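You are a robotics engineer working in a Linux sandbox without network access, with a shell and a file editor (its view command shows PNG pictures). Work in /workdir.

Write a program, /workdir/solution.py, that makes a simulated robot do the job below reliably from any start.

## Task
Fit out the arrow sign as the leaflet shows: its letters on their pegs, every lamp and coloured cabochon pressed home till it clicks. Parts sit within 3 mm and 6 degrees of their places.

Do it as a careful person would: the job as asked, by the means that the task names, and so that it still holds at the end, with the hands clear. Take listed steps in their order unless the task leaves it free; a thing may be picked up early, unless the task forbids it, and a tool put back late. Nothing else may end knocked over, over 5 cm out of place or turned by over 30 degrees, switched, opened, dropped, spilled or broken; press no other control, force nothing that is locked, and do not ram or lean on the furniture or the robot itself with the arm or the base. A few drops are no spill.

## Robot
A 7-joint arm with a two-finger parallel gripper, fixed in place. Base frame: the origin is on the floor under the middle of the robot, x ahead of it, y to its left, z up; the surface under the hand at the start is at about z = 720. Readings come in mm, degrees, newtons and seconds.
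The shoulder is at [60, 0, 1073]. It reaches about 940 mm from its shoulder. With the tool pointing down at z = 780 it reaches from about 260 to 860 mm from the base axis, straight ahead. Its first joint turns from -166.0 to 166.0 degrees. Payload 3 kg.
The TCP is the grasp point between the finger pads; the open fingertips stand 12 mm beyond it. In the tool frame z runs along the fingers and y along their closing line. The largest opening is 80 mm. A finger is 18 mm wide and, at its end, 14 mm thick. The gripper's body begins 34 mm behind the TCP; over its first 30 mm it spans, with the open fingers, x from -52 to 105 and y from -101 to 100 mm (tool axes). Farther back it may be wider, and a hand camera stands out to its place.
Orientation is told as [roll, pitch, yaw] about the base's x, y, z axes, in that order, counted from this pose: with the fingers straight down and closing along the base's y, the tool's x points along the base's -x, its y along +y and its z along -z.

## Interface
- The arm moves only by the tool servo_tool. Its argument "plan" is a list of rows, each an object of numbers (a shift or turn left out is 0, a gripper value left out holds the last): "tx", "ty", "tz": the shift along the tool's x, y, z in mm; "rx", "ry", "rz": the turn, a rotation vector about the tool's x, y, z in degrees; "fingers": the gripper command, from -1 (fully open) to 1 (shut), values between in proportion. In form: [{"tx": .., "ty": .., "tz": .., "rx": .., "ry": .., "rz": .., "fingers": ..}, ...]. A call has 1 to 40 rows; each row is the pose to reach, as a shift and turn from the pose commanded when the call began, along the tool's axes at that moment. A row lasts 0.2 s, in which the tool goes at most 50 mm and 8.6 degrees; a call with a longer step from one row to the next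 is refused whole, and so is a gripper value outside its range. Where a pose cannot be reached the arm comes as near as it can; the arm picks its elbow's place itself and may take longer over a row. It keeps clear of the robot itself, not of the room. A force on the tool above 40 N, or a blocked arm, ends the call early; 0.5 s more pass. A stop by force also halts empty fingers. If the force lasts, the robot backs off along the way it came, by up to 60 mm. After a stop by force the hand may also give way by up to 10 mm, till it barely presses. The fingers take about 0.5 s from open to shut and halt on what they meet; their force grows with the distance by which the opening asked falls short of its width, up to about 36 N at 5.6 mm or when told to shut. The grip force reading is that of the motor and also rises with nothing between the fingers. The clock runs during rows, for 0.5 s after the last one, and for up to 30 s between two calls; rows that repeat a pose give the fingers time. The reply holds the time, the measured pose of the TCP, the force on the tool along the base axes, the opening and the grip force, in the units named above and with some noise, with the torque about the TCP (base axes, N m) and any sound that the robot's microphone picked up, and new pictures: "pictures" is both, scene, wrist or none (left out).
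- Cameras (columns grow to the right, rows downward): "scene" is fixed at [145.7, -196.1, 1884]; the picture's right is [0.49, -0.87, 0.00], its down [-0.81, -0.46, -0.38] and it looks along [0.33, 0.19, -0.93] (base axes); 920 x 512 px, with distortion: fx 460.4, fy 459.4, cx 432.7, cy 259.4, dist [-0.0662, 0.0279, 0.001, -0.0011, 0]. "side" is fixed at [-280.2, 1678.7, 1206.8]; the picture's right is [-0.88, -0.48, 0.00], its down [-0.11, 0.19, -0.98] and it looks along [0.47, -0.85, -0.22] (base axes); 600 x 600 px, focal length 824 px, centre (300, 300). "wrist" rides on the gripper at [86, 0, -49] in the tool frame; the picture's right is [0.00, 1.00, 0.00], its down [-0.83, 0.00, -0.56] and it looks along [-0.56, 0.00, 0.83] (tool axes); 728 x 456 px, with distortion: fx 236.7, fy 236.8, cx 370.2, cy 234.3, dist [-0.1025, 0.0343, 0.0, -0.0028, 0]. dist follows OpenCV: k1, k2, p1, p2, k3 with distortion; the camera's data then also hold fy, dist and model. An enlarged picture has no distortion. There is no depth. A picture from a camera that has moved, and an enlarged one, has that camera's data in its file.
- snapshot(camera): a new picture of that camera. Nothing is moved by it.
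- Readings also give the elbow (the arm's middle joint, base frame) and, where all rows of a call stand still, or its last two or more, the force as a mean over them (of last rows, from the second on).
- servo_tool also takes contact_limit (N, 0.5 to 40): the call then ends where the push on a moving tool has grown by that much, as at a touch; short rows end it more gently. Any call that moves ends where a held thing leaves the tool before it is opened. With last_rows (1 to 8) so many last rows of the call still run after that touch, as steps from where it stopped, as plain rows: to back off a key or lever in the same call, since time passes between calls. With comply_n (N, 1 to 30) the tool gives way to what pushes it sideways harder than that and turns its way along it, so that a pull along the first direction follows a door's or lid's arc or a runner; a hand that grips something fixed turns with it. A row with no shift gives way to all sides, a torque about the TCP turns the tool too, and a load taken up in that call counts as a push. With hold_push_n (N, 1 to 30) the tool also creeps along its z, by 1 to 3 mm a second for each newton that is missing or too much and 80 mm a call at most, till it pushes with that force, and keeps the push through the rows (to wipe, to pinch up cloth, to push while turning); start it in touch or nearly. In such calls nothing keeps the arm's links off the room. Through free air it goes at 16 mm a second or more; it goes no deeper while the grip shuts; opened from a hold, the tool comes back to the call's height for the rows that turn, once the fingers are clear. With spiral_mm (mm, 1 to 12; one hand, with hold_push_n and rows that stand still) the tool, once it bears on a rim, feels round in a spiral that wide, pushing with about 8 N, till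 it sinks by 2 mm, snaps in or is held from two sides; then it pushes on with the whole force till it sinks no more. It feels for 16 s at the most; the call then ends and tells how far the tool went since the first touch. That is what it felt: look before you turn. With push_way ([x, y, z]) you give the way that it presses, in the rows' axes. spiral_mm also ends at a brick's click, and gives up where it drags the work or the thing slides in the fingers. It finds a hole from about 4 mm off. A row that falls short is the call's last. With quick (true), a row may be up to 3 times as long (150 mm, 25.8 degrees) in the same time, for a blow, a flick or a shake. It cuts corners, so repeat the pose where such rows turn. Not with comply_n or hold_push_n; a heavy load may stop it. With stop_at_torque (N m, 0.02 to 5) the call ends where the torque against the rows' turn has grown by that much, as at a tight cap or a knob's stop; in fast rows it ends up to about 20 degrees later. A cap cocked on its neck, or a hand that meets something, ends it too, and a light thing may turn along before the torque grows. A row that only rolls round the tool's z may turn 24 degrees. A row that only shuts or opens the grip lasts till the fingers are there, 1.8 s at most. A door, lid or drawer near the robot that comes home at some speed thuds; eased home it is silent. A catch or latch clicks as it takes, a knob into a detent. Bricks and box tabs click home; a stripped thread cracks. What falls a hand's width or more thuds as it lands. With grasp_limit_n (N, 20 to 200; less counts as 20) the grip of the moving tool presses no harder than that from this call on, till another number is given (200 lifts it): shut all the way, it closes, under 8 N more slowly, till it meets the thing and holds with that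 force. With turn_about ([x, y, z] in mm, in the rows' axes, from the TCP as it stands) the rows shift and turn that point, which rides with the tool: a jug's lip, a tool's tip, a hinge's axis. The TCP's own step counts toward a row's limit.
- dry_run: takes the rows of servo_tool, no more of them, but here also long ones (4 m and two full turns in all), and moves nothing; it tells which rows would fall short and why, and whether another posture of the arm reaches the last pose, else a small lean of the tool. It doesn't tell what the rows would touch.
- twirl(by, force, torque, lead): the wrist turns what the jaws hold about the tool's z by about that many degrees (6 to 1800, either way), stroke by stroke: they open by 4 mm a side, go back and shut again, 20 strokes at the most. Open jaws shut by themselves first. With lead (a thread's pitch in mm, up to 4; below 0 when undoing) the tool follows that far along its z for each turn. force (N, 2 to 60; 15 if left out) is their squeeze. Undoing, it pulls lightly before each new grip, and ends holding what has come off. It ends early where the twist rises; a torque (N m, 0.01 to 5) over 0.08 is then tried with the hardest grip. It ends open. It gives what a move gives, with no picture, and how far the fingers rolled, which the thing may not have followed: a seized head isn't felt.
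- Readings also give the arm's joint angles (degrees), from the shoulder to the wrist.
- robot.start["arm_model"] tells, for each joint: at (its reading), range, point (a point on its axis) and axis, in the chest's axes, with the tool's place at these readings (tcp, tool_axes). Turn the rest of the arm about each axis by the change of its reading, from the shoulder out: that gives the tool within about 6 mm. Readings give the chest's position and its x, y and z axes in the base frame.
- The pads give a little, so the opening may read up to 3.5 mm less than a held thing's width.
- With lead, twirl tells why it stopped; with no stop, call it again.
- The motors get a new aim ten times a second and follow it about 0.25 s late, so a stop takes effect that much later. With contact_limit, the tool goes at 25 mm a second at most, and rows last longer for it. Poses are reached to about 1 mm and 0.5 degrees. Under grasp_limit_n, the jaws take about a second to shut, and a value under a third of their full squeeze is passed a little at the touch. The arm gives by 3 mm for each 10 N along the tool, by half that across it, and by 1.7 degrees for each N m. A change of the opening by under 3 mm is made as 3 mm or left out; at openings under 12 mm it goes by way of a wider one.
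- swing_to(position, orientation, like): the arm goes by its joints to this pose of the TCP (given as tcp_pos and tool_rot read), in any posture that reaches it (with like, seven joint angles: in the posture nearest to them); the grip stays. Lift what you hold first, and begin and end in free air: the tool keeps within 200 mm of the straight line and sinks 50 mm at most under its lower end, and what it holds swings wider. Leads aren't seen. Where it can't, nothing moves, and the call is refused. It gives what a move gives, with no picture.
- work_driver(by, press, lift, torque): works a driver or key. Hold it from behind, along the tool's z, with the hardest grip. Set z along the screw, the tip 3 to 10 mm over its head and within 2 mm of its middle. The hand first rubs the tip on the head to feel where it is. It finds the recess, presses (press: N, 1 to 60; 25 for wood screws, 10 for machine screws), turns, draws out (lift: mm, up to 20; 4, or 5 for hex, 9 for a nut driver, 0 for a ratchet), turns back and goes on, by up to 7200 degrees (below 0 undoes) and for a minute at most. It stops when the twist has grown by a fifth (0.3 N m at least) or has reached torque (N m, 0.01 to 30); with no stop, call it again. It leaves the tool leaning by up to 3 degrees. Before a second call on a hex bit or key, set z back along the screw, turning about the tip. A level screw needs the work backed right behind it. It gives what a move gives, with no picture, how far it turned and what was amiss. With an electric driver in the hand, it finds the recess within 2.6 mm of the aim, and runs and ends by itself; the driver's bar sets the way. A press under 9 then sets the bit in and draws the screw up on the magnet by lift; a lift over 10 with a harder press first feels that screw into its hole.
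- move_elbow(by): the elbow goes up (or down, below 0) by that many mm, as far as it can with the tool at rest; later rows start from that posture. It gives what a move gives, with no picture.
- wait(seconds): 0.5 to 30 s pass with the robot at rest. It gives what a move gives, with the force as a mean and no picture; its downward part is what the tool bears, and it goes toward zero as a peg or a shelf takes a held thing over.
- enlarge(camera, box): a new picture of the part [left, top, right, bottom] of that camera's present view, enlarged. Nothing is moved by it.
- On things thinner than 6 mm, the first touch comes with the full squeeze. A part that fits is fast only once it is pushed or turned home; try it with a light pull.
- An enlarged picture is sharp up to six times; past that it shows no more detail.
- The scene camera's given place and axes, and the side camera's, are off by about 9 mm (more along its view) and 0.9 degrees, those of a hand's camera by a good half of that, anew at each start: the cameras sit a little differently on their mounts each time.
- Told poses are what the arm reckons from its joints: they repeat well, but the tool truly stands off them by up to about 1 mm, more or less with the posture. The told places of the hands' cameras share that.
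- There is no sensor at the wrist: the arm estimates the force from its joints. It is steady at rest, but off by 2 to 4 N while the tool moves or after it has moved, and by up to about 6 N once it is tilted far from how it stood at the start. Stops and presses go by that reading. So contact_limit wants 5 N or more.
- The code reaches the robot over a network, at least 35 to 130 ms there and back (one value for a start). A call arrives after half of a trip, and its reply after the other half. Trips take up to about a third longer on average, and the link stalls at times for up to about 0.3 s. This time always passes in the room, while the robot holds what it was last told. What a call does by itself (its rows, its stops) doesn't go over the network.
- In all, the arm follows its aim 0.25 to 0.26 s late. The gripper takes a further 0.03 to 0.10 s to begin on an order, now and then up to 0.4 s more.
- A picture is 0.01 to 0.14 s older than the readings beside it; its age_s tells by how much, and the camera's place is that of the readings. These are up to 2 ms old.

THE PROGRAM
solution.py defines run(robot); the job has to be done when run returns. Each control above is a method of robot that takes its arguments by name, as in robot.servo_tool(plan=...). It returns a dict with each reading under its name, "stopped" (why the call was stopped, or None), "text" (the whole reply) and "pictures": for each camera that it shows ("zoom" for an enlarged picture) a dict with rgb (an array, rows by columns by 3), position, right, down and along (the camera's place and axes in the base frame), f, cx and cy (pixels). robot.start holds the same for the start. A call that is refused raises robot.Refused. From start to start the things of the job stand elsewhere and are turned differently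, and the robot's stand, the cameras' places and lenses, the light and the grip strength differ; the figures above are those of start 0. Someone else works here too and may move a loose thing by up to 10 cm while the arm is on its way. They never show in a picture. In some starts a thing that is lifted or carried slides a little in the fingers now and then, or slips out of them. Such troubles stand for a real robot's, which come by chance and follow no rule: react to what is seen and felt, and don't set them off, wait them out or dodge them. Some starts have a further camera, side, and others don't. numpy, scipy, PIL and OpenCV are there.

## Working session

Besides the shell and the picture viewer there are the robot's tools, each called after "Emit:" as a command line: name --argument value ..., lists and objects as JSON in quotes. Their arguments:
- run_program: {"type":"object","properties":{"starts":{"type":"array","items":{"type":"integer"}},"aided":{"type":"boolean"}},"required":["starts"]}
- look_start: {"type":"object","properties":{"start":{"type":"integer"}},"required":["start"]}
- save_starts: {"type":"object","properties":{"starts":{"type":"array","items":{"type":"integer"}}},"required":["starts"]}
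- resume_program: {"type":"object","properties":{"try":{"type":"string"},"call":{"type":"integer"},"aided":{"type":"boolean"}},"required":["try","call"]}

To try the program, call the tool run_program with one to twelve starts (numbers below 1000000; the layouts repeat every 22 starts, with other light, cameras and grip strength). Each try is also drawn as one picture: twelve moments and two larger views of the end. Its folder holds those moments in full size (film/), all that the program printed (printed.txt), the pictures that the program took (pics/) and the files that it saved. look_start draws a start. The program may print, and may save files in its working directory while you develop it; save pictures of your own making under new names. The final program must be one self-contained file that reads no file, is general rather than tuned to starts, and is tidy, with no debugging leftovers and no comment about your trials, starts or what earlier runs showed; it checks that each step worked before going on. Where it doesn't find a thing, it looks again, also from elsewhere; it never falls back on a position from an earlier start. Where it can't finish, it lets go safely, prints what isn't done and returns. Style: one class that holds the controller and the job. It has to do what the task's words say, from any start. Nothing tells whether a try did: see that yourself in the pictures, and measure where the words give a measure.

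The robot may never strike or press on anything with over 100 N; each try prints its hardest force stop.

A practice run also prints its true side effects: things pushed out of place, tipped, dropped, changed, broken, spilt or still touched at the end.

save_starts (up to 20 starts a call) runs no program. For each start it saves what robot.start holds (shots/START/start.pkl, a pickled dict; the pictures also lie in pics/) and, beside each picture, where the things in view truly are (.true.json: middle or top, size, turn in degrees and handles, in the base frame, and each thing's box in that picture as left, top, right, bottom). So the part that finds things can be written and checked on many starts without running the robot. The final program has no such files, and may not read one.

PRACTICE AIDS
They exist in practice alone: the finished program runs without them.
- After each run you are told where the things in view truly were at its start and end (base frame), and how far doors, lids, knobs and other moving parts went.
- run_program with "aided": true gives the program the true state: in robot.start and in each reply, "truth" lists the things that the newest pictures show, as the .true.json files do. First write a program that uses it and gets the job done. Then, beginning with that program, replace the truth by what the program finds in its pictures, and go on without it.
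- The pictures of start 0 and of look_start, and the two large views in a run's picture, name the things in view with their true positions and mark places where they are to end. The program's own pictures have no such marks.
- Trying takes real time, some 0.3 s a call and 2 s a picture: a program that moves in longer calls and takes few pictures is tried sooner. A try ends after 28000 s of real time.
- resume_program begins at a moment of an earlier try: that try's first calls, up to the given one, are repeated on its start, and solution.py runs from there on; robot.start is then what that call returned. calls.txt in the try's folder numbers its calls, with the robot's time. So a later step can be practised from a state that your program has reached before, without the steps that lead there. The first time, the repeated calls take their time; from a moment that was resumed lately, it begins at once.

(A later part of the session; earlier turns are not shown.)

```bash
cd /workdir && cat src/d_arm.py src/e_job.py
```

```text
# ---------------------------------------------------------------- arm and hand

UPPER_ARM, FOREARM, WRIST_TO_TCP = np.array([(82.5, 0, 316), (-82.5, 0, 384), (-88, 0, 207)])
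POINTING_DOWN = pitched(180)
FULLY_OPEN = 80.0
HOVER = 90.0
# Spheres (x, y, z, radius): the hand's in tool axes, the forearm's about the wrist.
HAND_SPHERES = np.vstack([
    np.insert(points, 3, radius, axis=1) for points, radius in [
        (lattice((-20, 0, 20), np.linspace(-102, 102, 13), (-34,)), 1),
        (lattice((-24, 24), np.linspace(-100, 100, 6), (-66, -98)), 2),
        (lattice((-52,), (-25, -8, 8, 25), (-50, -72, -95)), 1),
        (np.array([(x, y, z) for x, z in [(99, -56), (113, -78), (93, -92), (78, -70)] for y in (-14, 0, 14)]), 1),
        (lattice((45, 65), (0,), (-82,)), 12),
        (lattice((0,), (0,), (-135, -175, -215, -255)), 49),
        (lattice((45,), (0,), (-150,)), 38)]])
FOREARM_SPHERES = np.array([(0, 0, 0, 62), (0, 78, 0, 52), (0, 85, -70, 44), (0, 60, -140, 52),
                            (0, 20, -210, 60), (0, 0, -290, 64), (0, 0, -370, 80)], float)


def finger_points(opening):
    """Points on both fingers, in tool axes, for one or many openings."""
    profile = [(0, 12), (7, 12), (14, 12), (0, 3), (14, 3), (14, -4), (20, -12), (0, -21), (26, -21)]
    points = np.array([(x, side * y, z) for side in (-1, 1) for x in (-9, 0, 9) for y, z in profile], float)
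    outwards = np.repeat([(0, -0.5, 0), (0, 0.5, 0)], len(points) // 2, axis=0)
    return points + np.multiply.outer(opening, outwards)


def about(axis, angle):
    """Rotation matrices about the y (1) or z (2) axis; the angle in radians."""
    first, second = (axis + 1) % 3, (axis + 2) % 3
    matrix = np.zeros(np.shape(angle) + (3, 3))
    matrix[..., axis, axis] = 1
    matrix[..., first, first] = matrix[..., second, second] = np.cos(angle)
    matrix[..., second, first] = np.sin(angle)
    matrix[..., first, second] = -matrix[..., second, first]
    return matrix


def forward(arm, joints):
    """Poses of the forearm (at the wrist) and of the tool."""
    turns = [about(2 - k % 2, np.radians(joints[..., k])) for k in range(7)]
    upper = turns[0] @ turns[1] @ turns[2]
    forearm = pose(arm.shoulder + upper @ UPPER_ARM + upper @ turns[3] @ FOREARM)
    forearm[..., :3, :3] = upper @ turns[3] @ turns[4]
    hand = forearm[..., :3, :3] @ turns[5]
    tool = pose(forearm[..., :3, 3] + hand @ WRIST_TO_TCP)
    tool[..., :3, :3] = hand @ turns[6]
    return forearm, tool


def postures(arm, tools, last_joint):
    """Joint angles [tool, choice, 7] that reach the tool poses with these angles of the last joint; else NaN."""
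    hand = tools[:, None, :3, :3] @ about(2, -np.radians(last_joint))
    wrist = tools[:, None, :3, 3] - arm.shoulder - hand @ WRIST_TO_TCP
    lengths = np.linalg.norm([UPPER_ARM, FOREARM], axis=1)
    straight = np.arctan2(UPPER_ARM[0], UPPER_ARM[2]) - np.arctan2(FOREARM[0], FOREARM[2])
    seen_from_hand = np.einsum("...ji,...j->...i", hand, -wrist)
    with np.errstate(invalid="ignore"):
        elbow = straight + np.arccos(((wrist ** 2).sum(-1) - (lengths ** 2).sum()) / (2 * lengths.prod()))
        seen_from_forearm = -(about(1, -elbow) @ UPPER_ARM + FOREARM)
        roll = np.arcsin(-seen_from_hand[..., 1] / seen_from_forearm[..., 0])
    joints = np.full((2,) + roll.shape + (7,), np.nan)
    ok = np.isfinite(roll)
    x, _, z = seen_from_forearm[ok].T
    for branch, fifth in enumerate([roll[ok], np.copysign(np.pi, roll[ok]) - roll[ok]]):
        sixth = np.arctan2(x * np.cos(fifth), z) - np.arctan2(seen_from_hand[ok, 0], seen_from_hand[ok, 2])
        sixth = (sixth + np.pi / 2) % (2 * np.pi) - np.pi / 2
        upper = hand[ok] @ about(1, -sixth) @ about(2, -fifth) @ about(1, -elbow[ok])
        lean = np.where(upper[:, 2, 0] < 0, 1, -1)
        joints[branch, ok] = np.degrees(np.column_stack([
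            np.arctan2(lean * upper[:, 1, 2], lean * upper[:, 0, 2]), lean * np.arccos(upper[:, 2, 2].clip(-1, 1)),
            np.arctan2(lean * upper[:, 2, 1], -lean * upper[:, 2, 0]), elbow[ok], fifth, sixth,
            np.radians(np.broadcast_to(last_joint, ok.shape)[ok])]))
    return np.concatenate(joints, axis=1)


def strain(arm, joints):
    """How awkward postures are: near a joint's stop, stretched, folded or twisted. Infinite if impossible."""
    room = np.minimum(joints - arm.low, arm.high - joints)
    cost = (np.maximum(0, 1 - room / (30, 15, 30, 15, 30, 20, 40)) ** 2).sum(-1) * 3
    cost += (np.maximum(0, 55 - joints[..., 3]) / 20) ** 2 + (np.maximum(0, joints[..., 5] - 110) / 30) ** 2
    cost += (np.minimum(0, joints[..., 1]) / 30) ** 2 + (joints[..., 2] / 80) ** 2 + (joints[..., 4] / 150) ** 2
    return np.where(room.min(-1) > 2, cost, np.inf)


def clearance_map(solids, frame, cell=1.5, corner=(-600, -780), size=(1020, 920)):
    """For each height that occurs, the level distance to the nearest solid that is as high."""
    to_frame = inverse(frame)
    heights = np.ceil(relief([carried(to_frame, solid) for solid in solids], corner, cell, size) - 0.25)
    levels = np.unique(heights)[1:]
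    distances = [cv2.convertScaleAbs(cv2.distanceTransform((heights < top).astype(np.uint8), cv2.DIST_L2, 5),
                                     alpha=2 * cell) for top in levels]
    return Record(to_frame=to_frame, corner=corner, cell=cell, levels=levels, half_mm=np.dstack(distances))


def level_distances(field, local):
    column, row = np.moveaxis(((local[..., :2] - field.corner) / field.cell).round().astype(int), -1, 0)
    rows, columns = field.half_mm.shape[:2]
    return field.half_mm[row.clip(0, rows - 1), column.clip(0, columns - 1)] * np.float32(0.5)


def clearance(field, points):
    """Distances from points to the table and to what stands on it."""
    local = carried(field.to_frame, points).astype(np.float32)
    above = np.maximum(local[..., 2:] - field.levels, 0)
    return np.minimum(np.sqrt((level_distances(field, local) ** 2 + above ** 2).min(-1)), local[..., 2])


def sphere_room(field, places, spheres):
    return (clearance(field, carried(places, spheres[:, :3])) - spheres[:, 3]).min(-1)


def finger_room(field, tools, openings):
    """Heights are known better than sideways places, so the fingertips may go close over a surface."""
    return clearance(field, carried(tools, finger_points(openings)) + 4.5 * UP).min(-1)


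def tightness(room, least, ample):
    return np.where(room < least, np.inf, 2.5 * np.maximum(0, (ample - room) / (ample - least)) ** 2)


def rate(arm, field, tools, openings, rise):
    """The cost of bringing the tool straight down to each pose from `rise` above, and the posture up there."""
    costs, joints = np.full(len(tools), np.inf), np.full((len(tools), 7), np.nan)
    openings = np.broadcast_to(openings, costs.shape)
    candidates = np.flatnonzero((tools[:, 2, 2] < -0.35) & (np.linalg.norm(tools[:, :3, 3] - arm.shoulder, axis=1) < 970))
    last_joint = np.arange(arm.low[6] + 4, arm.high[6], 5)
    for chunk in np.array_split(candidates, len(candidates) // 400 + 1):
        cost = tightness(sphere_room(field, tools[chunk], HAND_SPHERES), 3, 16)
        cost += tightness(finger_room(field, tools[chunk], openings[chunk]), 1.4, 6)
        chunk, cost = chunk[np.isfinite(cost)], cost[np.isfinite(cost)]
        if not len(chunk):
            continue
        low, high = postures(arm, tools[chunk], last_joint), postures(arm, raised(tools[chunk], rise), last_joint)
        effort = np.maximum(strain(arm, low), strain(arm, high)) + (np.nan_to_num(high - low)[..., 2:] ** 2).sum(-1) / 4000
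        best = np.arange(len(chunk)), effort.argmin(1)
        forearms = forward(arm, np.nan_to_num(low[best]))[0]
        costs[chunk] = cost + effort[best] + tightness(sphere_room(field, forearms, FOREARM_SPHERES), 10, 40)
        joints[chunk] = high[best]
    return costs, joints


def flat_grasps(kind):
    """Pinches of a part that lies flat, also skewed ones that will only do to carry it to a better place."""
    form = SHAPES[kind]
    filled = relief([carried(form.rests[0], solid) for solid in form.solids], (-50, -50), 0.5, (201, 201))
    footprint = np.argwhere(filled > 0)[:, ::-1] * 0.5 - 50
    for (x, y, yaw, doubt), skew in itertools.product(GRIPS[kind], (0, -12, 12, -24, 24, -36, 36)):
        pads = pose((x, y, 0)) @ yawed(yaw + skew)
        along, across, _ = carried(inverse(pads), level(footprint, 0)).T
        low, high = np.percentile(across[np.abs(along) < 9.5], (0, 100))
        width = high - low - 0.5
        for flip, lean in itertools.product((0, 180), range(-40, 56, 10 if skew else 5)):
            height = 1.5 + 12 * np.cos(np.radians(lean)) + 9 * abs(np.sin(np.radians(lean)))
            tool = pads @ pose((0, (low + high) / 2, height)) @ yawed(flip) @ POINTING_DOWN @ pitched(lean)
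            exact = doubt < 1 and not skew
            yield inverse(form.rests[0]) @ tool, width, width + (9 if exact else 7), doubt + (skew / 24) ** 2, exact


def round_grasps():
    """Grips round a cabochon's ribs, also ones that stop short of its middle to gain reach."""
    for lean, flip, short in itertools.product(range(-175, 181, 5), (0, 180), (0, 7, 13)):
        tool = yawed(flip) @ pose((np.sign(lean) * short, 0, 26)) @ POINTING_DOWN @ pitched(lean)
        if not short or 30 <= abs(lean) <= 55:
            yield tool, 43.5, 52.5, (short / 7) ** 2, not short


def grasp_table(kind):
    """Ways to hold a part: tool poses in its own axes, with its width there and how unsure each is."""
    columns = map(np.array, zip(*(round_grasps() if kind in COLOURS else flat_grasps(kind))))
    return Record(**dict(zip(("tools", "widths", "openings", "doubts", "exact"), columns)))


# The middle of the pads (x, y) on a lying part, their direction, and how unsure the grip is.
GRIPS = {"L": [(-17, 4, 90, 0), (-17, 24, 90, 0.4), (14, -25, 0, 0.4), (0, -25, 90, 0.6), (-17, 0, 0, 0.8)],
         "T": [(0, -6, 90, 0), (0, -24, 90, 0.5), (0, 25, 90, 0.4), (0, 0, 0, 0.8), (20, 25, 0, 1), (-20, 25, 0, 1)],
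         "O": [(0, 0, 90, 0), (0, 0, 0, 0.3), (0, 16, 90, 0.5), (0, -16, 90, 0.5)],
         "lamp": [(16, 0, 0, 0), (10, 0, 0, 0.1), (21, 0, 0, 1), (4, 0, 0, 1), (-10, 0, 0, 1.5),
                  (7.5, 0, 90, 1), (7.5, 3.5, 90, 1.5), (7.5, -3.5, 90, 1.5)]}
GRASPS = {kind: grasp_table(kind) for step in STEPS for kind in step}


def look_alikes(kind, place):
    """The poses that cannot be told from this one."""
    if kind == "O":
        return place @ yawed(np.array([0, 180]))
    if kind not in LETTER_HOLES and abs(place[2, 2]) > 0.7:
        return place @ yawed(np.arange(0, 360, 15))
    return place[None]


# ---------------------------------------------------------------- controller and job

# How far a fit may move a thing: along x, y, z, and about x, y, z.
RESTING = (4, 4, 0.05, 0.05, 0.05, 12)
ANYHOW = (15, 15, 15, 2, 2, 4)
IN_HAND = (2.5, 0.6, 2.5, 0.7, 4, 0.7)
NEARLY_KNOWN = (1, 1, 0.4, 0.05, 0.05, 0.1)
ON_SEAT = (3, 3, 3, 2, 2, 4)
SHARP = 0.7  # mm per pixel
TOUCH, FIRM = 7.0, 31.0  # N
STIFFNESS = 3.2  # N per mm
PATIENCE = 8
DETOUR = 6.0
LINE_OF_SIGHT = np.array([-np.sin(np.radians(20)), 0, np.cos(np.radians(20))])


class Setback(Exception):
    """An attempt did not work out; another way may."""


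class SignFitter:
    def __init__(self, robot):
        self.robot = robot
        self.held = None
        self.clicked = False
        self.read(robot.start)
        model = robot.start["arm_model"]
        low, high = np.array(model["range"], float).T
        self.arm = Record(shoulder=np.add(robot.start["chest position"], model["point"][0]), low=low, high=high)
        self.lens = robot.start["pictures"]["wrist"]
        self.told_mount = inverse(self.tool) @ view_of(self.lens).eye
        self.mount_error = np.eye(4)
        self.table = TABLE_GUESS
        self.sign = self.rack = self.leaflet = self.attempted = None
        self.parts, self.seats, self.shunned = [], [], []

    # ------------------------------------------------------------ moving

    def call(self, control, **arguments):
        try:
            reply = getattr(self.robot, control)(**arguments)
        except self.robot.Refused as refusal:
            raise Setback(f"{control} was refused: {refusal}") from refusal
        if "tcp_pos" in reply:
            self.read(reply)
        return reply

    def read(self, reply):
        self.tool = pose(reply["tcp_pos"])
        self.tool[:3, :3] = Rotation.from_euler("xyz", reply["tool_rot"], degrees=True).as_matrix()
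        self.tool = self.tool @ POINTING_DOWN
        self.joints, self.width, self.force = np.array(reply["joint angles"]), reply["width"], np.array(reply["force"])
        self.clicked |= "snap" in str(reply.get("heard"))
        if self.held and self.width < self.held.least_width:
            kind, self.held = self.held.kind, None
            raise Setback(f"the {kind} left the fingers")

    def shift(self, shift, turn=(0, 0, 0), pace=40, opening=None, **options):
        """One straight move in tool axes, `pace` mm a row. True if nothing stopped it."""
        rows = int(np.clip(np.ceil(max(np.linalg.norm(shift) / pace, np.linalg.norm(turn) / 8)), 1, 40))
        fingers = {} if opening is None else {"fingers": float(1 - 2 * min(opening, FULLY_OPEN) / FULLY_OPEN)}
        plan = [dict(zip(("tx", "ty", "tz", "rx", "ry", "rz"), (np.r_[shift, turn] * (row + 1) / rows).tolist()), **fingers)
                for row in range(rows)]
        return not self.call("servo_tool", plan=plan, **options)["stopped"]

    def move(self, target, **options):
        return self.shift(*step_between(self.tool, target), **options)

    def slide(self, offset, **options):
        """A move along the base's axes that keeps the tool's orientation."""
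        return self.shift(offset @ self.tool[:3, :3], **options)

    def grip(self, opening):
        self.shift((0, 0, 0), opening=opening)

    def settle(self, point, goal, tolerance):
        """Small corrections till a point that rides with the tool is at the goal."""
        for _ in range(3):
            error = goal - carried(self.tool, [point])[0]
            if np.linalg.norm(error) < tolerance:
                return
            self.slide(error, pace=10)

    def field(self, without=None):
        """The clearance map of all that is known; till the leaflet is found, all at its height is shunned."""
        x, y, z = self.arm.shoulder
        solids = [lathe([(92, self.table), (92, z + 60)], (x, y)),
                  lattice((x - 260, x + 92), (y - 145, y + 145), (self.table, self.table + 22))]
        for thing in [self.sign, self.rack, self.leaflet] + self.parts:
            if thing and thing is not without:
                solids += solids_of(thing)
        if not self.leaflet:
            solids.append(lattice((-2000, 2000), (-2000, 2000), (self.table, self.table + 280)))
        return clearance_map(solids, raised(self.sign.pose, -SIGN_HEIGHT) if self.sign else pose((200, 0, self.table)))

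    def room(self, field, joints):
        """The least clearance of the forearm, the hand and what it holds, for each posture."""
        forearms, tools = forward(self.arm, joints)
        riders = [HAND_SPHERES, np.insert(finger_points(self.width)[::2], 3, 0, axis=1)]
        if self.held:
            load = carried(self.held.pose, np.vstack(SHAPES[self.held.kind].solids))
            riders.append(np.insert(load[::len(load) // 16], 3, 3, axis=1))
        return np.minimum(sphere_room(field, tools, np.vstack(riders)), sphere_room(field, forearms, FOREARM_SPHERES))

    def route(self, goal):
        """Postures to swing through, the last one being the goal."""
        field, shares = self.field(), np.linspace(0, 1, 25)[:, None]
        needed = min(30, 0.8 * self.room(field, np.array([self.joints, goal])).min())
        lifts = [np.array([0, -back, 0, fold, 0, 0, 0], float) for back in (0, 8, 16, 28, 42) for fold in (0, -12, 15, -28, 35)]
        for lift in sorted(lifts, key=np.linalg.norm):
            for vias in ([(self.joints + goal) / 2 + lift], [self.joints + lift, goal + lift]):
                stops = [self.joints, *np.clip(vias, self.arm.low + 5, self.arm.high - 5), goal]
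                paths = np.array([start + shares * (end - start) for start, end in zip(stops, stops[1:])])
                if self.room(field, paths).min() > needed:
                    return stops[1:] if lift.any() else [goal]
        raise Setback("there is no free way there")

    def swing(self, goal):
        """Swings by the joints, in pieces short enough for the tool to keep near a straight line."""
        shares = np.linspace(0, 1, 9)[:, None]
        tools = forward(self.arm, self.joints + shares * (goal - self.joints))[1]
        path = tools[:, :3, 3]
        bulge = np.linalg.norm(path - path[0] - shares * (path[-1] - path[0]), axis=1).max()
        if bulge > 150 or path[:, 2].min() < path[[0, -1], 2].min() - 35:
            self.swing((self.joints + goal) / 2)
            return self.swing(goal)
        angles = Rotation.from_matrix((tools[-1] @ POINTING_DOWN)[:3, :3]).as_euler("xyz", degrees=True)
        self.call("swing_to", position=path[-1].tolist(), orientation=angles.tolist(), like=goal.tolist())
        if apart(self.tool, tools[-1]) > 10:
            raise Setback("the swing fell short")

    def travel(self, goal):
        if np.abs(goal - self.joints).max() > 1:
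            for stop in self.route(goal):
                self.swing(stop)

    # ------------------------------------------------------------ looking

    def look(self, centre=None, radius=0.0):
        """A wrist picture: all of it, or enlarged about a place."""
        rows, columns = self.lens["rgb"].shape[:2]
        box = np.array([0, 0, columns, rows])
        if centre is not None:
            local = carried(inverse(self.tool @ self.told_mount @ self.mount_error), [centre])
            camera = np.array([[self.lens["f"], 0, self.lens["cx"]], [0, self.lens["fy"], self.lens["cy"]], [0, 0, 1]])
            middle = cv2.projectPoints(local, np.zeros(3), np.zeros(3), camera, np.array(self.lens["dist"]))[0].ravel()
            half = box[2:] * np.clip(radius * self.lens["f"] / max(local[0, 2], 1) / rows, 1 / 12, 1 / 2)
            middle = np.clip(middle, half, box[2:] - half)
            box = np.r_[middle - half, middle + half].round().astype(int)
        view = view_of(self.call("enlarge", camera="wrist", box=box.tolist())["pictures"]["zoom"])
        view.eye = view.told_eye @ self.mount_error
        fingers = np.split(carried(self.tool, finger_points(self.width)), 2)
        tips = [finger[finger_points(0)[:len(finger), 2] > -5] for finger in fingers]
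        roots = [finger[finger_points(0)[:len(finger), 2] < 0] for finger in fingers]
        return behind(view, tips + roots + [carried(self.tool, lattice((-20, 20), (-102, 102), (-34, -40)))], margin=3)

    def go_and_see(self, point, distance, leans=(20, 5, 35, -10, 50), yaw=None):
        """Brings the wrist camera to where it has that point in the free part of its picture."""
        grid = lattice(range(0, 360, 15), leans, (0,))
        spot = self.told_mount[:3, 3] + distance * LINE_OF_SIGHT
        tools = pose(point) @ yawed(grid[:, 0]) @ POINTING_DOWN @ pitched(grid[:, 1]) @ pose(-spot)
        costs, joints = rate(self.arm, self.field(), tools, FULLY_OPEN, 0)
        costs += self.shunning(tools) + np.abs(grid[:, 1] - leans[0]) / 8
        if yaw is None:
            costs += np.abs(np.nan_to_num(joints) - self.joints).max(1) / 100
        else:
            costs += np.abs((grid[:, 0] - yaw + 180) % 360 - 180) / 20
        for choice in np.argsort(costs)[:min(3, np.isfinite(costs).sum())]:
            try:
                self.travel(joints[choice])
                return True
            except Setback as setback:
                print(f"Another viewpoint is needed: {setback}.")
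                self.shunned.append(tools[choice])
        return False

    def shunning(self, tools):
        """An extra cost for tool poses like those that went wrong before."""
        return sum(4.0 * ((apart(tools, bad) < 15) & (twist(tools, bad) < 12)) for bad in self.shunned)

    def sign_in(self, view, centre, half):
        """The fit of the sign in a picture, if it shows there."""
        ground = ground_grid((*centre[:2], self.table), half, 5)
        fits = [fit(view, "sign", place @ SHAPES["sign"].rests[0], ANYHOW, (12, 8, 4, 2))
                for _, place in matches(view, "sign", ground, 5, turn_step=4, margin=25, most=3)]
        best = max(fits, key=lambda result: result.agrees * result.visible, default=None)
        return best if best and best.agrees > 0.6 and best.visible > 0.55 else None

    def find_sign(self):
        """Finds the sign with the wrist camera, trying first where the scene camera shows something like it."""
        rows, columns = self.robot.start["pictures"]["scene"]["rgb"].shape[:2]
        scene = view_of(self.call("enlarge", camera="scene", box=[0, 0, columns, rows])["pictures"]["zoom"])
        likely = matches(scene, "sign", ground_grid((300, 0, self.table), 900, 5), 5, turn_step=5, margin=25, most=1)
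        places = [carried(place, [(176, 0, 0)])[0] for _, place in likely]
        places += [carried(yawed(angle), [(520, 0, self.table)])[0] for angle in (0, 45, -45, 90, -90)]
        for place in places:
            if self.go_and_see(place, 450):
                view = self.look()
                found = self.sign_in(view, place, 500)
                if found:
                    self.sign = Record(kind="sign", pose=found.pose)
                    return view, found.marks
        raise Setback("the sign was not found")

    def on_table(self, x, y):
        """A place on the table, given along the sign's axes."""
        return carried(self.sign.pose, [(x, y, -SIGN_HEIGHT)])[0]

    def calibrate(self, first_sight):
        """Measures the sign from several sides, and with it how the wrist camera really sits on its mount."""
        sights = [first_sight]
        facing = np.degrees(np.arctan2(*(self.on_table(176, 0) - self.arm.shoulder)[1::-1]))
        for distance, lean, yaw in [(340, 45, 80), (330, -10, 0), (300, 30, -90), (260, 0, 60), (380, 20, -40)]:
            if len(sights) < 5 and self.go_and_see(self.on_table(168, 0), distance, (lean, lean + 12, lean - 12), facing + yaw):
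                view = self.look(self.on_table(168, 0), 200)
                found = self.sign_in(view, self.on_table(176, 0), 300)
                sights += [(view, found.marks)] if found else []
        if len(sights) < 4:
            raise Setback("the sign was not seen from enough sides")

        def unknowns(x):
            return pose(x[:3], x[3:6]), self.sign.pose @ pose(x[6:9], x[9:])

        def residuals(x):
            mount_error, sign = unknowns(x)
            return np.concatenate([misfit(view, marks, sign, view.told_eye @ mount_error) for view, marks in sights])

        self.sign.pose = pose(self.sign.pose[:3, 3]) @ yawed(heading(self.sign.pose))
        x = np.zeros(12)
        for _ in range(4):
            x = solve(residuals, np.array([10, 10, 10, 1, 1, 1, 30, 30, 30, 0.01, 0.01, 2]), x)
        left = np.median(np.abs(residuals(x)))
        self.mount_error, self.sign.pose = unknowns(x)
        self.table = self.sign.pose[2, 3] - SIGN_HEIGHT
        log("calibrated", x[:6].round(1), left.round(2), self.sign.pose[:3, 3].round(1), round(heading(self.sign.pose), 1), len(sights))

    def note_leaflet(self, view):
        places = around(raised(self.sign.pose, -SIGN_HEIGHT), range(-200, 560, 12), range(150, 480, 10), range(-30, 31, 5))
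        place = match_leaflet(view, places)[1]
        score, place = match_leaflet(view, around(place, range(-15, 16, 3), range(-15, 16, 3), range(-6, 7)))
        log("leaflet", score, (inverse(self.sign.pose) @ place)[:3, 3].round())
        if score > 0.8:
            self.leaflet = Record(kind="leaflet", pose=place)
        return score > 0.8

    def find_leaflet(self):
        for x, y in [(176, 200), (176, 100), (0, 200), (350, 200)]:
            if self.go_and_see(self.on_table(x, y), 480) and self.note_leaflet(self.look()):
                return
        raise Setback("the leaflet was not found")

    def note_rack(self, view, centre):
        for _, place in matches(view, "rack", ground_grid(centre, 400, 4), 4, turn_step=5, margin=15, least=0.7, most=2):
            found = fit(view, "rack", place @ SHAPES["rack"].rests[0], RESTING, (8, 4, 2))
            if found.agrees > 0.6 and found.visible > 0.7:
                log("rack", found.agrees, (inverse(self.sign.pose) @ found.pose)[:3, 3].round(1))
                self.rack = Record(kind="rack", pose=found.pose)
                return

    def scan(self, view, centre, half):
        """Notes the loose parts that a picture shows about a place, and gives them."""
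        view = behind(view, solids_of(self.leaflet) + self.fittings())
        ground = ground_grid(centre, half, 2)
        supports = [carried(self.sign.pose, solid) for solid in SHAPES["sign"].board] + (solids_of(self.rack) if self.rack else [])
        ground[..., 2] = relief(supports, ground[0, 0, :2], 2, ground.shape[1::-1], self.table)
        taken = list(carried(self.sign.pose, level(list(SOCKETS), 7)))
        beside_fixtures = behind(view, solids_of(self.sign) + (solids_of(self.rack) if self.rack else []), margin=1)
        sightings = []
        for kind, sight in [(kind, view) for kind in GRASPS] + [("lamp", beside_fixtures)]:
            for score, place in matches(sight, kind, ground, 2):
                if np.linalg.norm((place[:3, 3] - self.arm.shoulder)[:2]) < 950:
                    found = fit(sight, kind, place @ SHAPES[kind].rests[0], RESTING, (4, 2.5, 1.5))
                    if found.agrees > 0.55 and found.visible > 0.6:
                        sightings.append(Record(kind=kind, pose=found.pose, seat=None,
                                                score=score * found.agrees * found.visible,
                                                blur=apart(view.eye, found.pose) / view.f))
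        seen = []
        for sighting in sorted(sightings, key=lambda part: -part.score - 0.3 * (part.kind != "lamp")):
            if np.linalg.norm((taken - middle_of(sighting))[:, :2], axis=1).min() < 20:
                continue
            taken.append(middle_of(sighting))
            known = next((part for part in self.parts if not part.seat
                          and np.linalg.norm((middle_of(part) - middle_of(sighting))[:2]) < 18), None)
            if known is None:
                self.parts.append(sighting)
            elif sighting.blur < SHARP or sighting.score / sighting.blur > known.score / known.blur:
                vars(known).update(vars(sighting))
            seen.append(known or sighting)
        return seen

    def loose(self, kind):
        return [part for part in self.parts if part.kind == kind and not part.seat]

    def fittings(self):
        """The solids of the parts that are on their seats."""
        return [solid for part in self.parts if part.seat for solid in solids_of(part)]

    def look_over(self, place, distance, radius=None):
        """Looks down on a place and notes what lies about it."""
        if self.go_and_see(place, distance):
            view = self.look(place, radius) if radius else self.look()
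            if not self.rack:
                self.note_rack(view, place)
            self.scan(view, np.r_[place[:2], self.table], 1.3 * radius if radius else 0.9 * distance)

    def sharpen(self):
        """Looks closely at each loose part that is only roughly known, and forgets those that are not there."""
        for part in [part for part in self.parts if not part.seat]:
            if part.blur > SHARP:
                part.blur = np.inf
                self.look_over(middle_of(part), 210, 115)
            if part.blur > SHARP:
                log("second look", part.kind, part.pose[:3, 3].round())
                self.look_over(middle_of(part) + 15 * UP, 150, 75)
        log("forgotten", [(part.kind, part.pose[:3, 3].round()) for part in self.parts if part.blur > SHARP])
        self.parts = [part for part in self.parts if part.blur <= SHARP]

    def survey(self):
        for x, y in [(-270, -70), (-270, 240), (130, 170), (530, 240), (530, -70), (130, -130), (-72, 0)]:
            self.look_over(self.on_table(x, y), 380)

    def prepare(self):
        self.slide(max(0, self.table + 340 - self.tool[2, 3]) * UP, opening=FULLY_OPEN)
        view, marks = self.find_sign()
        if not self.note_leaflet(view):
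            self.find_leaflet()
        self.calibrate((view, marks))
        view.eye = view.told_eye @ self.mount_error
        if not self.note_leaflet(view):
            self.find_leaflet()
        self.note_rack(view, self.on_table(0, 0))
        self.survey()
        self.lay_out_seats()
```

```bash
cd /workdir && cat src/f_plan.py src/g_handle.py src/z_run.py dev_full.py
```

```text
    # ------------------------------------------------------------ planning

    def lay_out_seats(self):
        places = [(kind, (x, 0, 0)) for x, kind in LETTERS.items()]
        places += [("lamp", (*socket, SOCKET_HEIGHT)) for socket in SOCKETS]
        places += [(colour, (*socket, 2)) for socket, colour in SOCKETS.items()]
        self.seats = [Record(kind=kind, pose=self.sign.pose @ pose(place), filled=False, setbacks=0) for kind, place in places]
        things = np.vstack([solid for thing in [self.sign, self.leaflet] + self.parts for solid in solids_of(thing)])
        self.tabletop = cv2.convexHull(things[:, :2].astype(np.float32))

    def holds(self, field, kind, place, chosen):
        """For all grasps of a part at this place: the cost (infinite if not chosen), the part's pose and the posture."""
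        grasps, alikes = GRASPS[kind], look_alikes(kind, place)
        tools = alikes[:, None] @ grasps.tools
        lean = np.degrees(np.arccos(-tools[..., 2, 2].clip(-1, 1)))
        tried = chosen & (lean < 70)
        costs, joints = np.full(lean.shape, np.inf), np.zeros(lean.shape + (7,))
        openings = np.broadcast_to(grasps.openings, lean.shape)
        costs[tried], joints[tried] = rate(self.arm, field, tools[tried], openings[tried], HOVER)
        costs += (lean / (70 if kind == "lamp" else 35)) ** 2 + grasps.doubts / 2 + self.shunning(tools)
        best = costs.argmin(0), np.arange(costs.shape[1])
        return Record(costs=costs[best], poses=alikes[best[0]], joints=joints[best])

    def free_places(self, field, kind):
        """Poses for setting a part down where the table is bare and easy to reach."""
        points = lattice(np.arange(-700, 900, 25), np.arange(-800, 900, 25), (self.table,))
        inside = np.array([cv2.pointPolygonTest(self.tabletop, point, True) > 35 for point in points[:, :2].tolist()])
        room = level_distances(field, carried(field.to_frame, points))[:, 0]
        merit = np.minimum(room, 100) - np.abs(np.linalg.norm((points - self.arm.shoulder)[:, :2], axis=1) - 520) / 6
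        spots = []
        for index in np.argsort(-merit):
            if inside[index] and room[index] > 48 and all(np.linalg.norm(points[index] - spot) > 120 for spot in spots):
                spots.append(points[index])
        return [pose(spot) @ yawed(angle) @ SHAPES[kind].rests[0]
                for spot in spots[:3] for angle in range(0, SHAPES[kind].turns, 30)]

    def plan(self, seat):
        """The cheapest way to bring a part to the seat, or else to a place from which that is easy."""
        kind, field = seat.kind, self.field()
        at_seat = self.holds(field, kind, seat.pose, GRASPS[kind].exact)
        seatable = np.isfinite(at_seat.costs)
        fields = [(part, self.field(without=part)) for part in self.loose(kind)]

        def way(part, start, end, extra, seat=None):
            grasp = np.argmin(start.costs + end.costs)
            return Record(cost=start.costs[grasp] + end.costs[grasp] + extra, kind=kind, part=part, grasp=grasp, seat=seat,
                          start=Record(pose=start.poses[grasp], joints=start.joints[grasp]),
                          end=Record(pose=end.poses[grasp], joints=end.joints[grasp]))

        ways = [way(part, self.holds(own, kind, part.pose, seatable), at_seat, 0, seat) for part, own in fields]
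        if not any(direct.cost < at_seat.costs.min() + DETOUR for direct in ways):
            onward = [((self.holds(field, kind, place, seatable).costs + at_seat.costs).min(), place)
                      for place in self.free_places(field, kind)]
            for part, own in fields:
                start = self.holds(own, kind, part.pose, True)
                best = start.costs < min(start.costs.min() + 2, np.sort(start.costs)[40])
                ways += [way(part, start, self.holds(field, kind, place, best), cost + DETOUR / 2)
                         for cost, place in sorted(onward, key=lambda entry: entry[0])[:12]]
        cheapest = min(ways, key=lambda option: option.cost, default=None)
        return cheapest if cheapest and np.isfinite(cheapest.cost) else None

    # ------------------------------------------------------------ handling

    def lower(self, height, pace):
        """Goes straight down till the tool is at that height, but no farther than to a touch."""
        return self.slide((height - self.tool[2, 3]) * UP, pace=pace, contact_limit=TOUCH)

    def ease_off(self, idle_force):
        for _ in range(3):
            if self.force[2] - idle_force > 4:
                self.slide((self.force[2] - idle_force - 1) / STIFFNESS * UP, pace=4)

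    def push_home(self, idle_force):
        """Pushes down bit by bit till it clicks or the push is firm."""
        for _ in range(12):
            missing = FIRM - (self.force[2] - idle_force)
            if self.clicked or missing < 0:
                break
            self.slide(-np.clip(missing / 8, 1, 3) * UP, pace=1.5)
        log("  pushed", self.clicked, (self.force - idle_force * UP).round(), self.tool[2, 3].round(1))
        self.ease_off(idle_force)

    def let_go(self, place, seat=None):
        held, self.held = self.held, None
        self.grip(held.opening)
        self.parts.append(Record(kind=held.kind, pose=place, seat=seat, score=1, blur=0 if seat else np.inf))
        self.slide(HOVER * UP)
        self.grip(FULLY_OPEN)

    def confirm(self, part):
        """Checks from the hover pose that a part still lies where it did, unless it is out of sight from here."""
        middle = middle_of(part)
        view = self.look(middle, 80)
        seen = self.scan(view, np.r_[middle[:2], self.table], 110)
        if not any(other is part for other in seen):
            view = behind(view, solids_of(self.sign) + (solids_of(self.rack) if self.rack else []))
            found = fit(view, part.kind, part.pose, RESTING, (2, 1.5))
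            log("  not seen", round(found.agrees, 2), round(found.visible, 2))
            if found.agrees < 0.5 and trace(view, part.kind, part.pose, 2)[1] > 8:
                part.blur = np.inf
                raise Setback(f"the {part.kind} is not where it was")

    def pick_up(self, way):
        part, grasps = way.part, GRASPS[way.part.kind]
        grasp, width, opening = grasps.tools[way.grasp], grasps.widths[way.grasp], grasps.openings[way.grasp]
        self.attempted = way.start.pose @ grasp
        self.travel(way.start.joints)
        self.confirm(part)
        alikes = look_alikes(part.kind, part.pose)
        target = alikes[twist(alikes, way.start.pose).argmin()] @ grasp
        field = self.field(without=part)
        log("  seen", *np.round(step_between(self.attempted, target), 1), "room", finger_room(field, target, opening).round(1))
        if (apart(target, self.attempted) > 8 or twist(target, self.attempted) > 12 or part.kind != way.kind
                or finger_room(field, target, opening) < 0.6 or sphere_room(field, target, HAND_SPHERES) < 1.5):
            raise Setback(f"the {part.kind} needs another grasp")
        self.move(raised(target, 42), opening=opening)
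        self.settle((0, 0, 0), raised(target, 42)[:3, 3], 0.4)
        self.lower(target[2, 3], pace=5)
        part.blur = np.inf
        error = step_between(target, self.tool)[0]
        if np.linalg.norm(error) > 3:
            raise Setback("the fingers met something")
        self.grip(0)
        log("  gripped", error.round(1), round(width, 1), self.width, self.force)
        if not (-5 < self.width - width < 2 if grasps.exact[way.grasp] else 6 < self.width < opening - 1):
            self.grip(opening)
            raise Setback(f"the {part.kind} was not caught")
        self.parts = [other for other in self.parts if other is not part]
        self.held = Record(kind=part.kind, pose=pose(-error * (1, 0, 1)) @ inverse(grasp), grasp=way.grasp,
                           opening=opening, least_width=5)
        self.slide(12 * UP, pace=6)
        self.slide((HOVER - 12) * UP, pace=20)

    def set_down(self, end):
        """Lays the held part on the table."""
        target = end.pose @ GRASPS[self.held.kind].tools[self.held.grasp]
        self.attempted = target
        self.travel(end.joints)
        self.slide((target[2, 3] + 25 - self.tool[2, 3]) * UP, pace=15, contact_limit=TOUCH)
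        self.lower(target[2, 3], pace=2.5)
        log("  set down", (self.tool[2, 3] - target[2, 3]).round(1), self.width)
        self.let_go(end.pose)

    def set_aside(self):
        field, kind, grasp = self.field(), self.held.kind, self.held.grasp
        chosen = np.arange(len(GRASPS[kind].tools)) == grasp
        options = [self.holds(field, kind, place, chosen) for place in self.free_places(field, kind)]
        best = min(options, key=lambda option: option.costs[grasp], default=None)
        if not best or np.isinf(best.costs[grasp]):
            raise Setback(f"there is no place for the {kind}")
        self.set_down(Record(pose=best.poses[grasp], joints=best.joints[grasp]))

    def aim(self, place):
        """Sees the held part and the sign in one picture, and gives the tool's pose for the part to be at its place."""
        held = self.held
        view = self.look(self.tool[:3, 3], 70)
        found = fit(view, held.kind, self.tool @ held.pose, IN_HAND, (6, 4, 2.5, 1.5), pivot=self.tool)
        log("  in hand", round(found.agrees, 2), round(found.visible, 2), *np.round(step_between(np.eye(4), inverse(self.tool) @ found.pose @ inverse(held.pose)), 1))
        if found.agrees > 0.5:
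            held.pose = inverse(self.tool) @ found.pose
        view = behind(view, self.fittings() + solids_of(Record(kind=held.kind, pose=self.tool @ held.pose)))
        sign = fit(view, "sign", self.sign.pose, NEARLY_KNOWN, (2.5, 1.5), pivot=pose(place[:3, 3]))
        if sign.agrees > 0.6:
            seen = sign.pose @ inverse(self.sign.pose) @ place
            log("  sign", round(sign.agrees, 2), len(sign.marks), (seen - place)[:3, 3].round(1))
            place = seen
        return place @ inverse(held.pose)

    def line_up(self, place, height):
        """Brings the held part exactly over its place, and gives the tool's pose for the part to be there."""
        home = place @ inverse(self.held.pose)
        self.slide((home[2, 3] + height - self.tool[2, 3]) * UP, pace=12, contact_limit=TOUCH)
        for _ in range(3):
            home = self.aim(place)
            shift, turn = step_between(self.tool, raised(home, height))
            if np.linalg.norm(turn) > 0.8:
                self.shift(shift, turn, pace=10)
            self.settle(self.held.pose[:3, 3], raised(home @ self.held.pose, height)[:3, 3], 0.25)
            if np.linalg.norm(shift) < 3 and np.linalg.norm(turn) < 3:
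                break
        return home

    def put_in(self, way):
        """Takes the held part to its seat, lowers it in and pushes it home."""
        seat, (entry, height) = way.seat, ENTRIES[way.kind]
        self.attempted = way.end.pose @ GRASPS[way.kind].tools[way.grasp]
        self.travel(way.end.joints)
        self.clicked = False
        for _ in range(3):
            home = self.line_up(way.end.pose, height)
            idle_force = self.force[2]
            if height > entry + 15:
                self.lower(home[2, 3] + entry + 6, pace=5)
            self.lower(home[2, 3] - 0.5, pace=1.5)
            log("  lowered", (self.tool[:3, 3] - home[:3, 3]).round(1), self.clicked, self.width)
            if self.tool[2, 3] - home[2, 3] < entry - 5:
                break
            self.slide((home[2, 3] + height - self.tool[2, 3]) * UP, pace=10)
        else:
            raise Setback(f"the {way.kind} does not go in")
        if way.kind not in LETTER_HOLES:
            self.push_home(idle_force)
        self.let_go(seat.pose, seat)

    def press(self, seat):
        """Presses on a part with the tips of the shut fingers."""
        top = np.vstack(solids_of(seat))[:, 2].max()
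        grid = lattice(range(0, 360, 15), (0, -10, 10), (0,))
        tools = pose(np.r_[seat.pose[:2, 3], top + 12]) @ yawed(grid[:, 0]) @ POINTING_DOWN @ pitched(grid[:, 1])
        costs, joints = rate(self.arm, self.field(), raised(tools, 5), 0, HOVER)
        best = np.argmin(costs + np.abs(grid[:, 1]) / 5 + np.abs(np.nan_to_num(joints) - self.joints).max(1) / 200)
        if np.isinf(costs[best]):
            raise Setback(f"the {seat.kind} cannot be pressed")
        self.travel(joints[best])
        self.move(raised(tools[best], 22), opening=0)
        self.settle((0, 0, 12), np.r_[seat.pose[:2, 3], top + 22], 0.4)
        idle_force, self.clicked = self.force[2], False
        self.lower(tools[best, 2, 3] - 2, pace=2)
        log("  pressing", (self.tool[2, 3] - tools[best, 2, 3]).round(1))
        if self.tool[2, 3] - tools[best, 2, 3] < 7:
            self.push_home(idle_force)
        self.slide(HOVER * UP)
        self.grip(FULLY_OPEN)

    def sits(self, seat):
        """Whether the right part is seen on that seat, from here or else from other sides."""
        middle = middle_of(seat)
        others = [solid for part in self.parts if part.seat and np.linalg.norm((part.pose - seat.pose)[:2, 3]) > 20
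                  for solid in solids_of(part)]
        sockets = [carried(self.sign.pose, solid) for solid in SHAPES["sign"].sockets]
        for yaw in (None, 0, 120, 240):
            if yaw is None or self.go_and_see(middle, 190, (-10, 0, 45), yaw):
                view = behind(self.look(middle, 55), others + sockets)
                found = fit(view, seat.kind, seat.pose, ON_SEAT, (4, 2.5, 1.5))
                log("  sits", round(found.agrees, 2), round(found.visible, 2), *np.round(step_between(seat.pose, found.pose), 1))
                if found.agrees > 0.55 and found.visible > 0.25 and apart(found.pose, seat.pose) < 3:
                    return True
        return False

    # ------------------------------------------------------------ the job

    def fill(self, seat):
        """One move towards filling a seat."""
        self.sharpen()
        way = self.plan(seat)
        if not way:
            self.survey()
            raise Setback(f"no {seat.kind} is within reach")
        log(seat.kind, (inverse(self.sign.pose) @ seat.pose)[:2, 3].round(), "from", (inverse(self.sign.pose) @ way.part.pose)[:2, 3].round(),
            "direct" if way.seat else "DETOUR", "cost %.1f doubt %.1f" % (way.cost, GRASPS[way.kind].doubts[way.grasp]),
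            [round(float(np.degrees(np.arctan2(T[2, 0], -T[2, 2])))) for T in (e.pose @ GRASPS[way.kind].tools[way.grasp] for e in (way.start, way.end))])
        self.pick_up(way)
        if not way.seat:
            seat.setbacks += 0.5
            return self.set_down(way.end)
        self.put_in(way)
        if not self.clicked and seat.kind not in LETTER_HOLES:
            self.press(seat)
        seat.filled = self.sits(seat)
        if not seat.filled:
            self.parts[-1].seat, self.parts[-1].blur = None, np.inf
            raise Setback(f"the {seat.kind} is not on its seat")

    def recover(self):
        """Gets the hand clear and empty, and looks at what has become of the place."""
        place = np.r_[self.tool[:2, 3], self.table]
        if self.attempted is not None:
            self.shunned.append(self.attempted)
        self.attempted = None
        if self.tool[2, 3] < self.table + 140:
            self.slide((self.table + 140 - self.tool[2, 3]) * UP, pace=20)
        if self.held:
            self.set_aside()
        self.grip(FULLY_OPEN)
        self.look_over(place, 260, 170)

    def work(self):
        self.prepare()
        for step in STEPS:
            seats = [seat for seat in self.seats if seat.kind in step]
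            while not all(seat.filled for seat in seats):
                seat = min((seat for seat in seats if not seat.filled), key=lambda seat: int(seat.setbacks))
                if seat.setbacks >= PATIENCE:
                    raise Setback(f"a {seat.kind} could not be fitted")
                try:
                    self.fill(seat)
                except Setback as setback:
                    print(f"Trying again, as {setback}.")
                    log("SETBACK", setback)
                    seat.setbacks += 1
                    self.recover()
        self.go_and_see(self.on_table(176, 0), 350)


def log(*words):
    print(*words)


def run(robot):
    SignFitter(robot).prepare()
import sys,time,traceback
sys.path.insert(0,'/workdir')
from harness import Rec
import fitter, numpy as np
def run(robot):
    f=open('log.txt','w'); r=Rec(robot)
    fitter.log=lambda *a:print(len(r.log),*a,file=f,flush=True)
    t=time.time(); j=fitter.SignFitter(r)
    try: j.work()
    except Exception: print(traceback.format_exc()[-600:])
    finally: r.save(state=dict(sign=j.sign,rack=j.rack,leaflet=j.leaflet,parts=j.parts,mount=j.mount_error))
    print('filled',sum(s.filled for s in j.seats),'real %.0f'%(time.time()-t))
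```

View /workdir/start0/pics/000_scene.png

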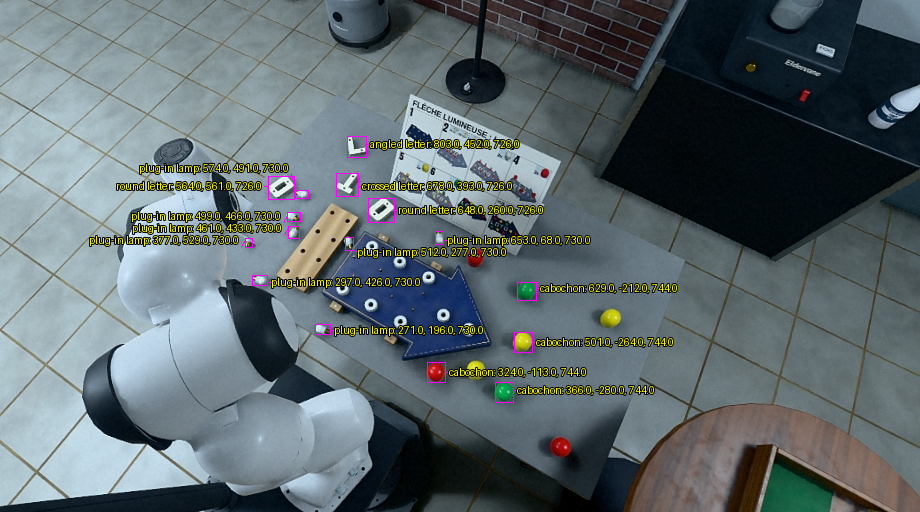

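```bash
cd /workdir && ls runs runs/014 runs/014/* | head -80; cat harness.py t_calls.py t_pic.py t_hand.py t_scan.py t_plan.py
```

```text
runs:
003_start3
004_start0
005_start0
006_start0
007_start0
008_start0
009_start0
010_start0
010_start21
011_start0
011_start21
012_start1
012_start10
012_start2
012_start3
012_start4
012_start5
012_start6
012_start7
012_start8
012_start9
013_start11
013_start12
013_start13
013_start14
013_start15
013_start16
013_start17
013_start18
013_start19
013_start20
014_start0
014_start3
015_start0
016_start0
017_start0
018_start3
019_start3
import pickle,time,traceback,sys,cv2,numpy as np
class Rec:
    """records all replies for offline replay"""
    def __init__(s,robot): s._r=robot; s.start=robot.start; s.Refused=robot.Refused; s.log=[]
    def __getattr__(s,k):
        def f(**kw):
            try: r=getattr(s._r,k)(**kw)
            except s.Refused as e: s.log.append((k,kw,'REFUSED '+str(e))); raise
            s.log.append((k,kw,r)); return r
        return f
    def save(s,**extra):
        def pack(r):
            if isinstance(r,str): return r
            r=dict(r); r['pictures']={k:dict(p,rgb=cv2.imencode('.png',p['rgb'])[1]) for k,p in (r.get('pictures') or {}).items()}; return r
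        pickle.dump(dict(start=pack(s.start),log=[(k,kw,pack(r)) for k,kw,r in s.log],**extra),open('rec.pkl','wb'))
def unpack(r):
    if isinstance(r,str): return r
    r=dict(r); r['pictures']={k:dict(p,rgb=cv2.imdecode(p['rgb'],1)) for k,p in r['pictures'].items()}; return r
class End(BaseException): pass
class Replay:
    class Refused(Exception): pass
    def __init__(s,run):
        s.d=pickle.load(open(run+'/rec.pkl','rb')); s.start=unpack(s.d['start']); s.i=0
    def __getattr__(s,k):
        def f(**kw):
            if s.i>=len(s.d['log']): raise End('end')
            k2,kw2,r=s.d['log'][s.i]
            if k2!=k: raise End(f'diverged at {s.i}: {k} vs {k2}')
            s.i+=1
            if isinstance(r,str): raise s.Refused(r)
            return unpack(r)
        return f
import sys,pickle,numpy as np
d=pickle.load(open(sys.argv[1]+'/rec.pkl','rb'))
for a in sys.argv[2:]:
  lo,hi=(a.split('-')+[a])[:2]
  for i in range(int(lo),int(hi)+1):
    k,kw,r=d['log'][i-1]
    if isinstance(r,str): print(i,k,{a:np.round(b,0).tolist() for a,b in kw.items()} if k=='swing_to' else '',r); continue
    if k=='enlarge': print(i,k,kw['box']); continue
    x=''
    if k=='servo_tool': x=f"{len(kw['plan'])}r {[round(v,1) for v in kw['plan'][-1].values()]}"
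    print(i,k[:5],x,r['tcp_pos'],r['tool_rot'],'F',r['force'],'T',r['ft_torque'],'w',r['width'],'q',np.round(r['joint angles']).astype(int).tolist(),(r['stopped'] or '')[:50],r.get('heard',''))
from t_view import *
d=pickle.load(open(sys.argv[1]+'/rec.pkl','rb')); ims=[]
ids=[int(a) for a in sys.argv[4:]]
for i in ids:
    ims.append(unpack(d['log'][i-1][2])['pictures']['zoom']['rgb'][...,::-1].copy())
mont(ims,'v/a.png',int(sys.argv[2]),float(sys.argv[3]),labels=ids)
from t_scan import *
def state_at(r,j,i):
    for k,kw,rep in r.d['log'][max(0,i-6):i]:
        if not isinstance(rep,str) and 'tcp_pos' in rep: j.read(rep)
    r.i=i-1; v=j.look(); return v,unpack(r.d['log'][i-1][2])['pictures']['zoom']['rgb']
def nominal(j,kind):
    """the exact grasp that fits the present tool pose best"""
    g=GRASPS[kind]; P=j.tool@inverse(g.tools); best=None
    seats=[s for s in j.seats if s.kind==kind]
    c=np.array([[np.linalg.norm((p-s.pose)[:2,3])+60*np.linalg.norm(p[:3,2]-UP)+(0 if e else 99)+3*d for p,e,d in zip(P,g.exact,g.doubts)] for s in seats])
    a,b=np.unravel_index(c.argmin(),c.shape); return P[b],seats[a]
def overlay(v,rgb,kind,T,marks=None,half=70,scale=3,gain=1.0):
    c=project(v,carried(T,np.vstack(SHAPES[kind].solids)))[0]; c=((c.min(0)+c.max(0))/2).round().astype(int); o=c-half
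    M=np.array([[scale,0,-scale*o[0]],[0,scale,-scale*o[1]]],float)
    im=cv2.convertScaleAbs(cv2.warpAffine(rgb[...,::-1].copy(),M,(2*half*scale,)*2,flags=cv2.INTER_CUBIC),alpha=gain)
    bl=cv2.warpAffine(v.blind,M,im.shape[:2]); cv2.drawContours(im,cv2.findContours((bl>128).astype(np.uint8),cv2.RETR_LIST,cv2.CHAIN_APPROX_NONE)[0],-1,(255,128,0),1)
    for pts,h,s in SHAPES[kind].edges:
        uv=(project(v,carried(T,pts))[0]-o)*scale
        if h: uv=cv2.convexHull(uv.astype(np.float32))[:,0]
        cv2.polylines(im,[np.round(uv*16).astype(np.int32)],True,(255,0,255),1,cv2.LINE_AA,4)
    if marks is not None:
        for p in (marks[:,5:]-o)*scale: cv2.circle(im,tuple(np.round(p).astype(int).tolist()),1,(255,255,0),-1)
    return im
if __name__=='__main__':
    r,j=job_of(sys.argv[1]); j.lay_out_seats(); ims=[]
    for a in sys.argv[2:]:
        i,kind=a.split(':'); v,rgb=state_at(r,j,int(i)); T,seat=nominal(j,kind)
        ims.append(overlay(v,rgb,kind,T,trace(v,kind,T,2.5)[0],*((72,3,1.3) if kind=='lamp' else (108,2))))
    mont(ims,'v/a.png',3,labels=sys.argv[2:])
from t_view import *
from harness import Replay
import time
def job_of(run):
    r=Replay(run); j=SignFitter(r); st=r.d['state']
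    j.sign,j.rack,j.leaflet,j.mount_error=st['sign'],st['rack'],st['leaflet'],st['mount']; j.table=j.sign.pose[2,3]-30
    return r,j
def views_of(r,j):
    for i,(k,kw,rep) in enumerate(r.d['log']):
        if isinstance(rep,str): continue
        if 'tcp_pos' in rep: j.read(rep)
        if k=='enlarge' and kw['camera']=='wrist':
            r.i=i; yield i,j.look(),unpack(rep)['pictures']['zoom']['rgb']
if __name__=='__main__':
  for run in sys.argv[1:]:
    r,j=job_of(run)
    for i,v,rgb in views_of(r,j):
        t=time.time(); seen=j.scan(v,j.on_table(150,50),500)
        print(i,'%.1fs'%(time.time()-t),[(p.kind[:2],*(inverse(j.sign.pose)@p.pose)[:2,3].round().astype(int).tolist(),round(float(p.score),2)) for p in seen if p.kind=='lamp'])
    print({k:len(j.loose(k)) for k in GRASPS})
from t_scan import *
import glob
RUNS={int(r.split('start')[1]):r for r in glob.glob('runs/01[123]_start*')}
def loaded(n):
    r,j=job_of(RUNS[n]); j.parts=r.d['state']['parts']
    if n in (0,21):
        j.parts=[]
        for i,v,rgb in views_of(r,j):
            for c in [(-200,100),(500,100)]: j.scan(v,j.on_table(*c),400)
    j.lay_out_seats(); return j
def lean(T): return round(float(np.degrees(np.arctan2(T[2,0],-T[2,2]))))
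if __name__=='__main__':
  for n in map(int,sys.argv[1:]):
    j=loaded(n); t0=time.time(); out=[]; inv=inverse(j.sign.pose)
    for step in STEPS:
        for seat in [s for s in j.seats if s.kind in step]:
            for _ in range(2):
                w=j.plan(seat)
                if not w:
                    out.append(f"NONE {seat.kind} {[((inv@p.pose)[:2,3].round().tolist(),round(np.linalg.norm(p.pose[:2,3]-(60,0)))) for p in j.loose(seat.kind)]}"); break
                g=GRASPS[seat.kind]; T=g.tools[w.grasp]
                txt=f"{seat.kind[:2]}{'' if w.seat else '>'}{w.cost:.0f}"
                if seat.kind=='lamp' or w.cost>6: txt+=f"({lean(w.start.pose@T)},{lean(w.end.pose@T)}{'' if g.exact[w.grasp] else ' d%.1f'%g.doubts[w.grasp]})"
                out.append(txt); w.part.pose=w.end.pose
                if w.seat: w.part.seat=seat; break
    print(n,'%.0fs'%(time.time()-t0),' '.join(out),flush=True)ls: cannot access 'runs/014': No such file or directory
ls: cannot access 'runs/014/*': No such file or directory
```

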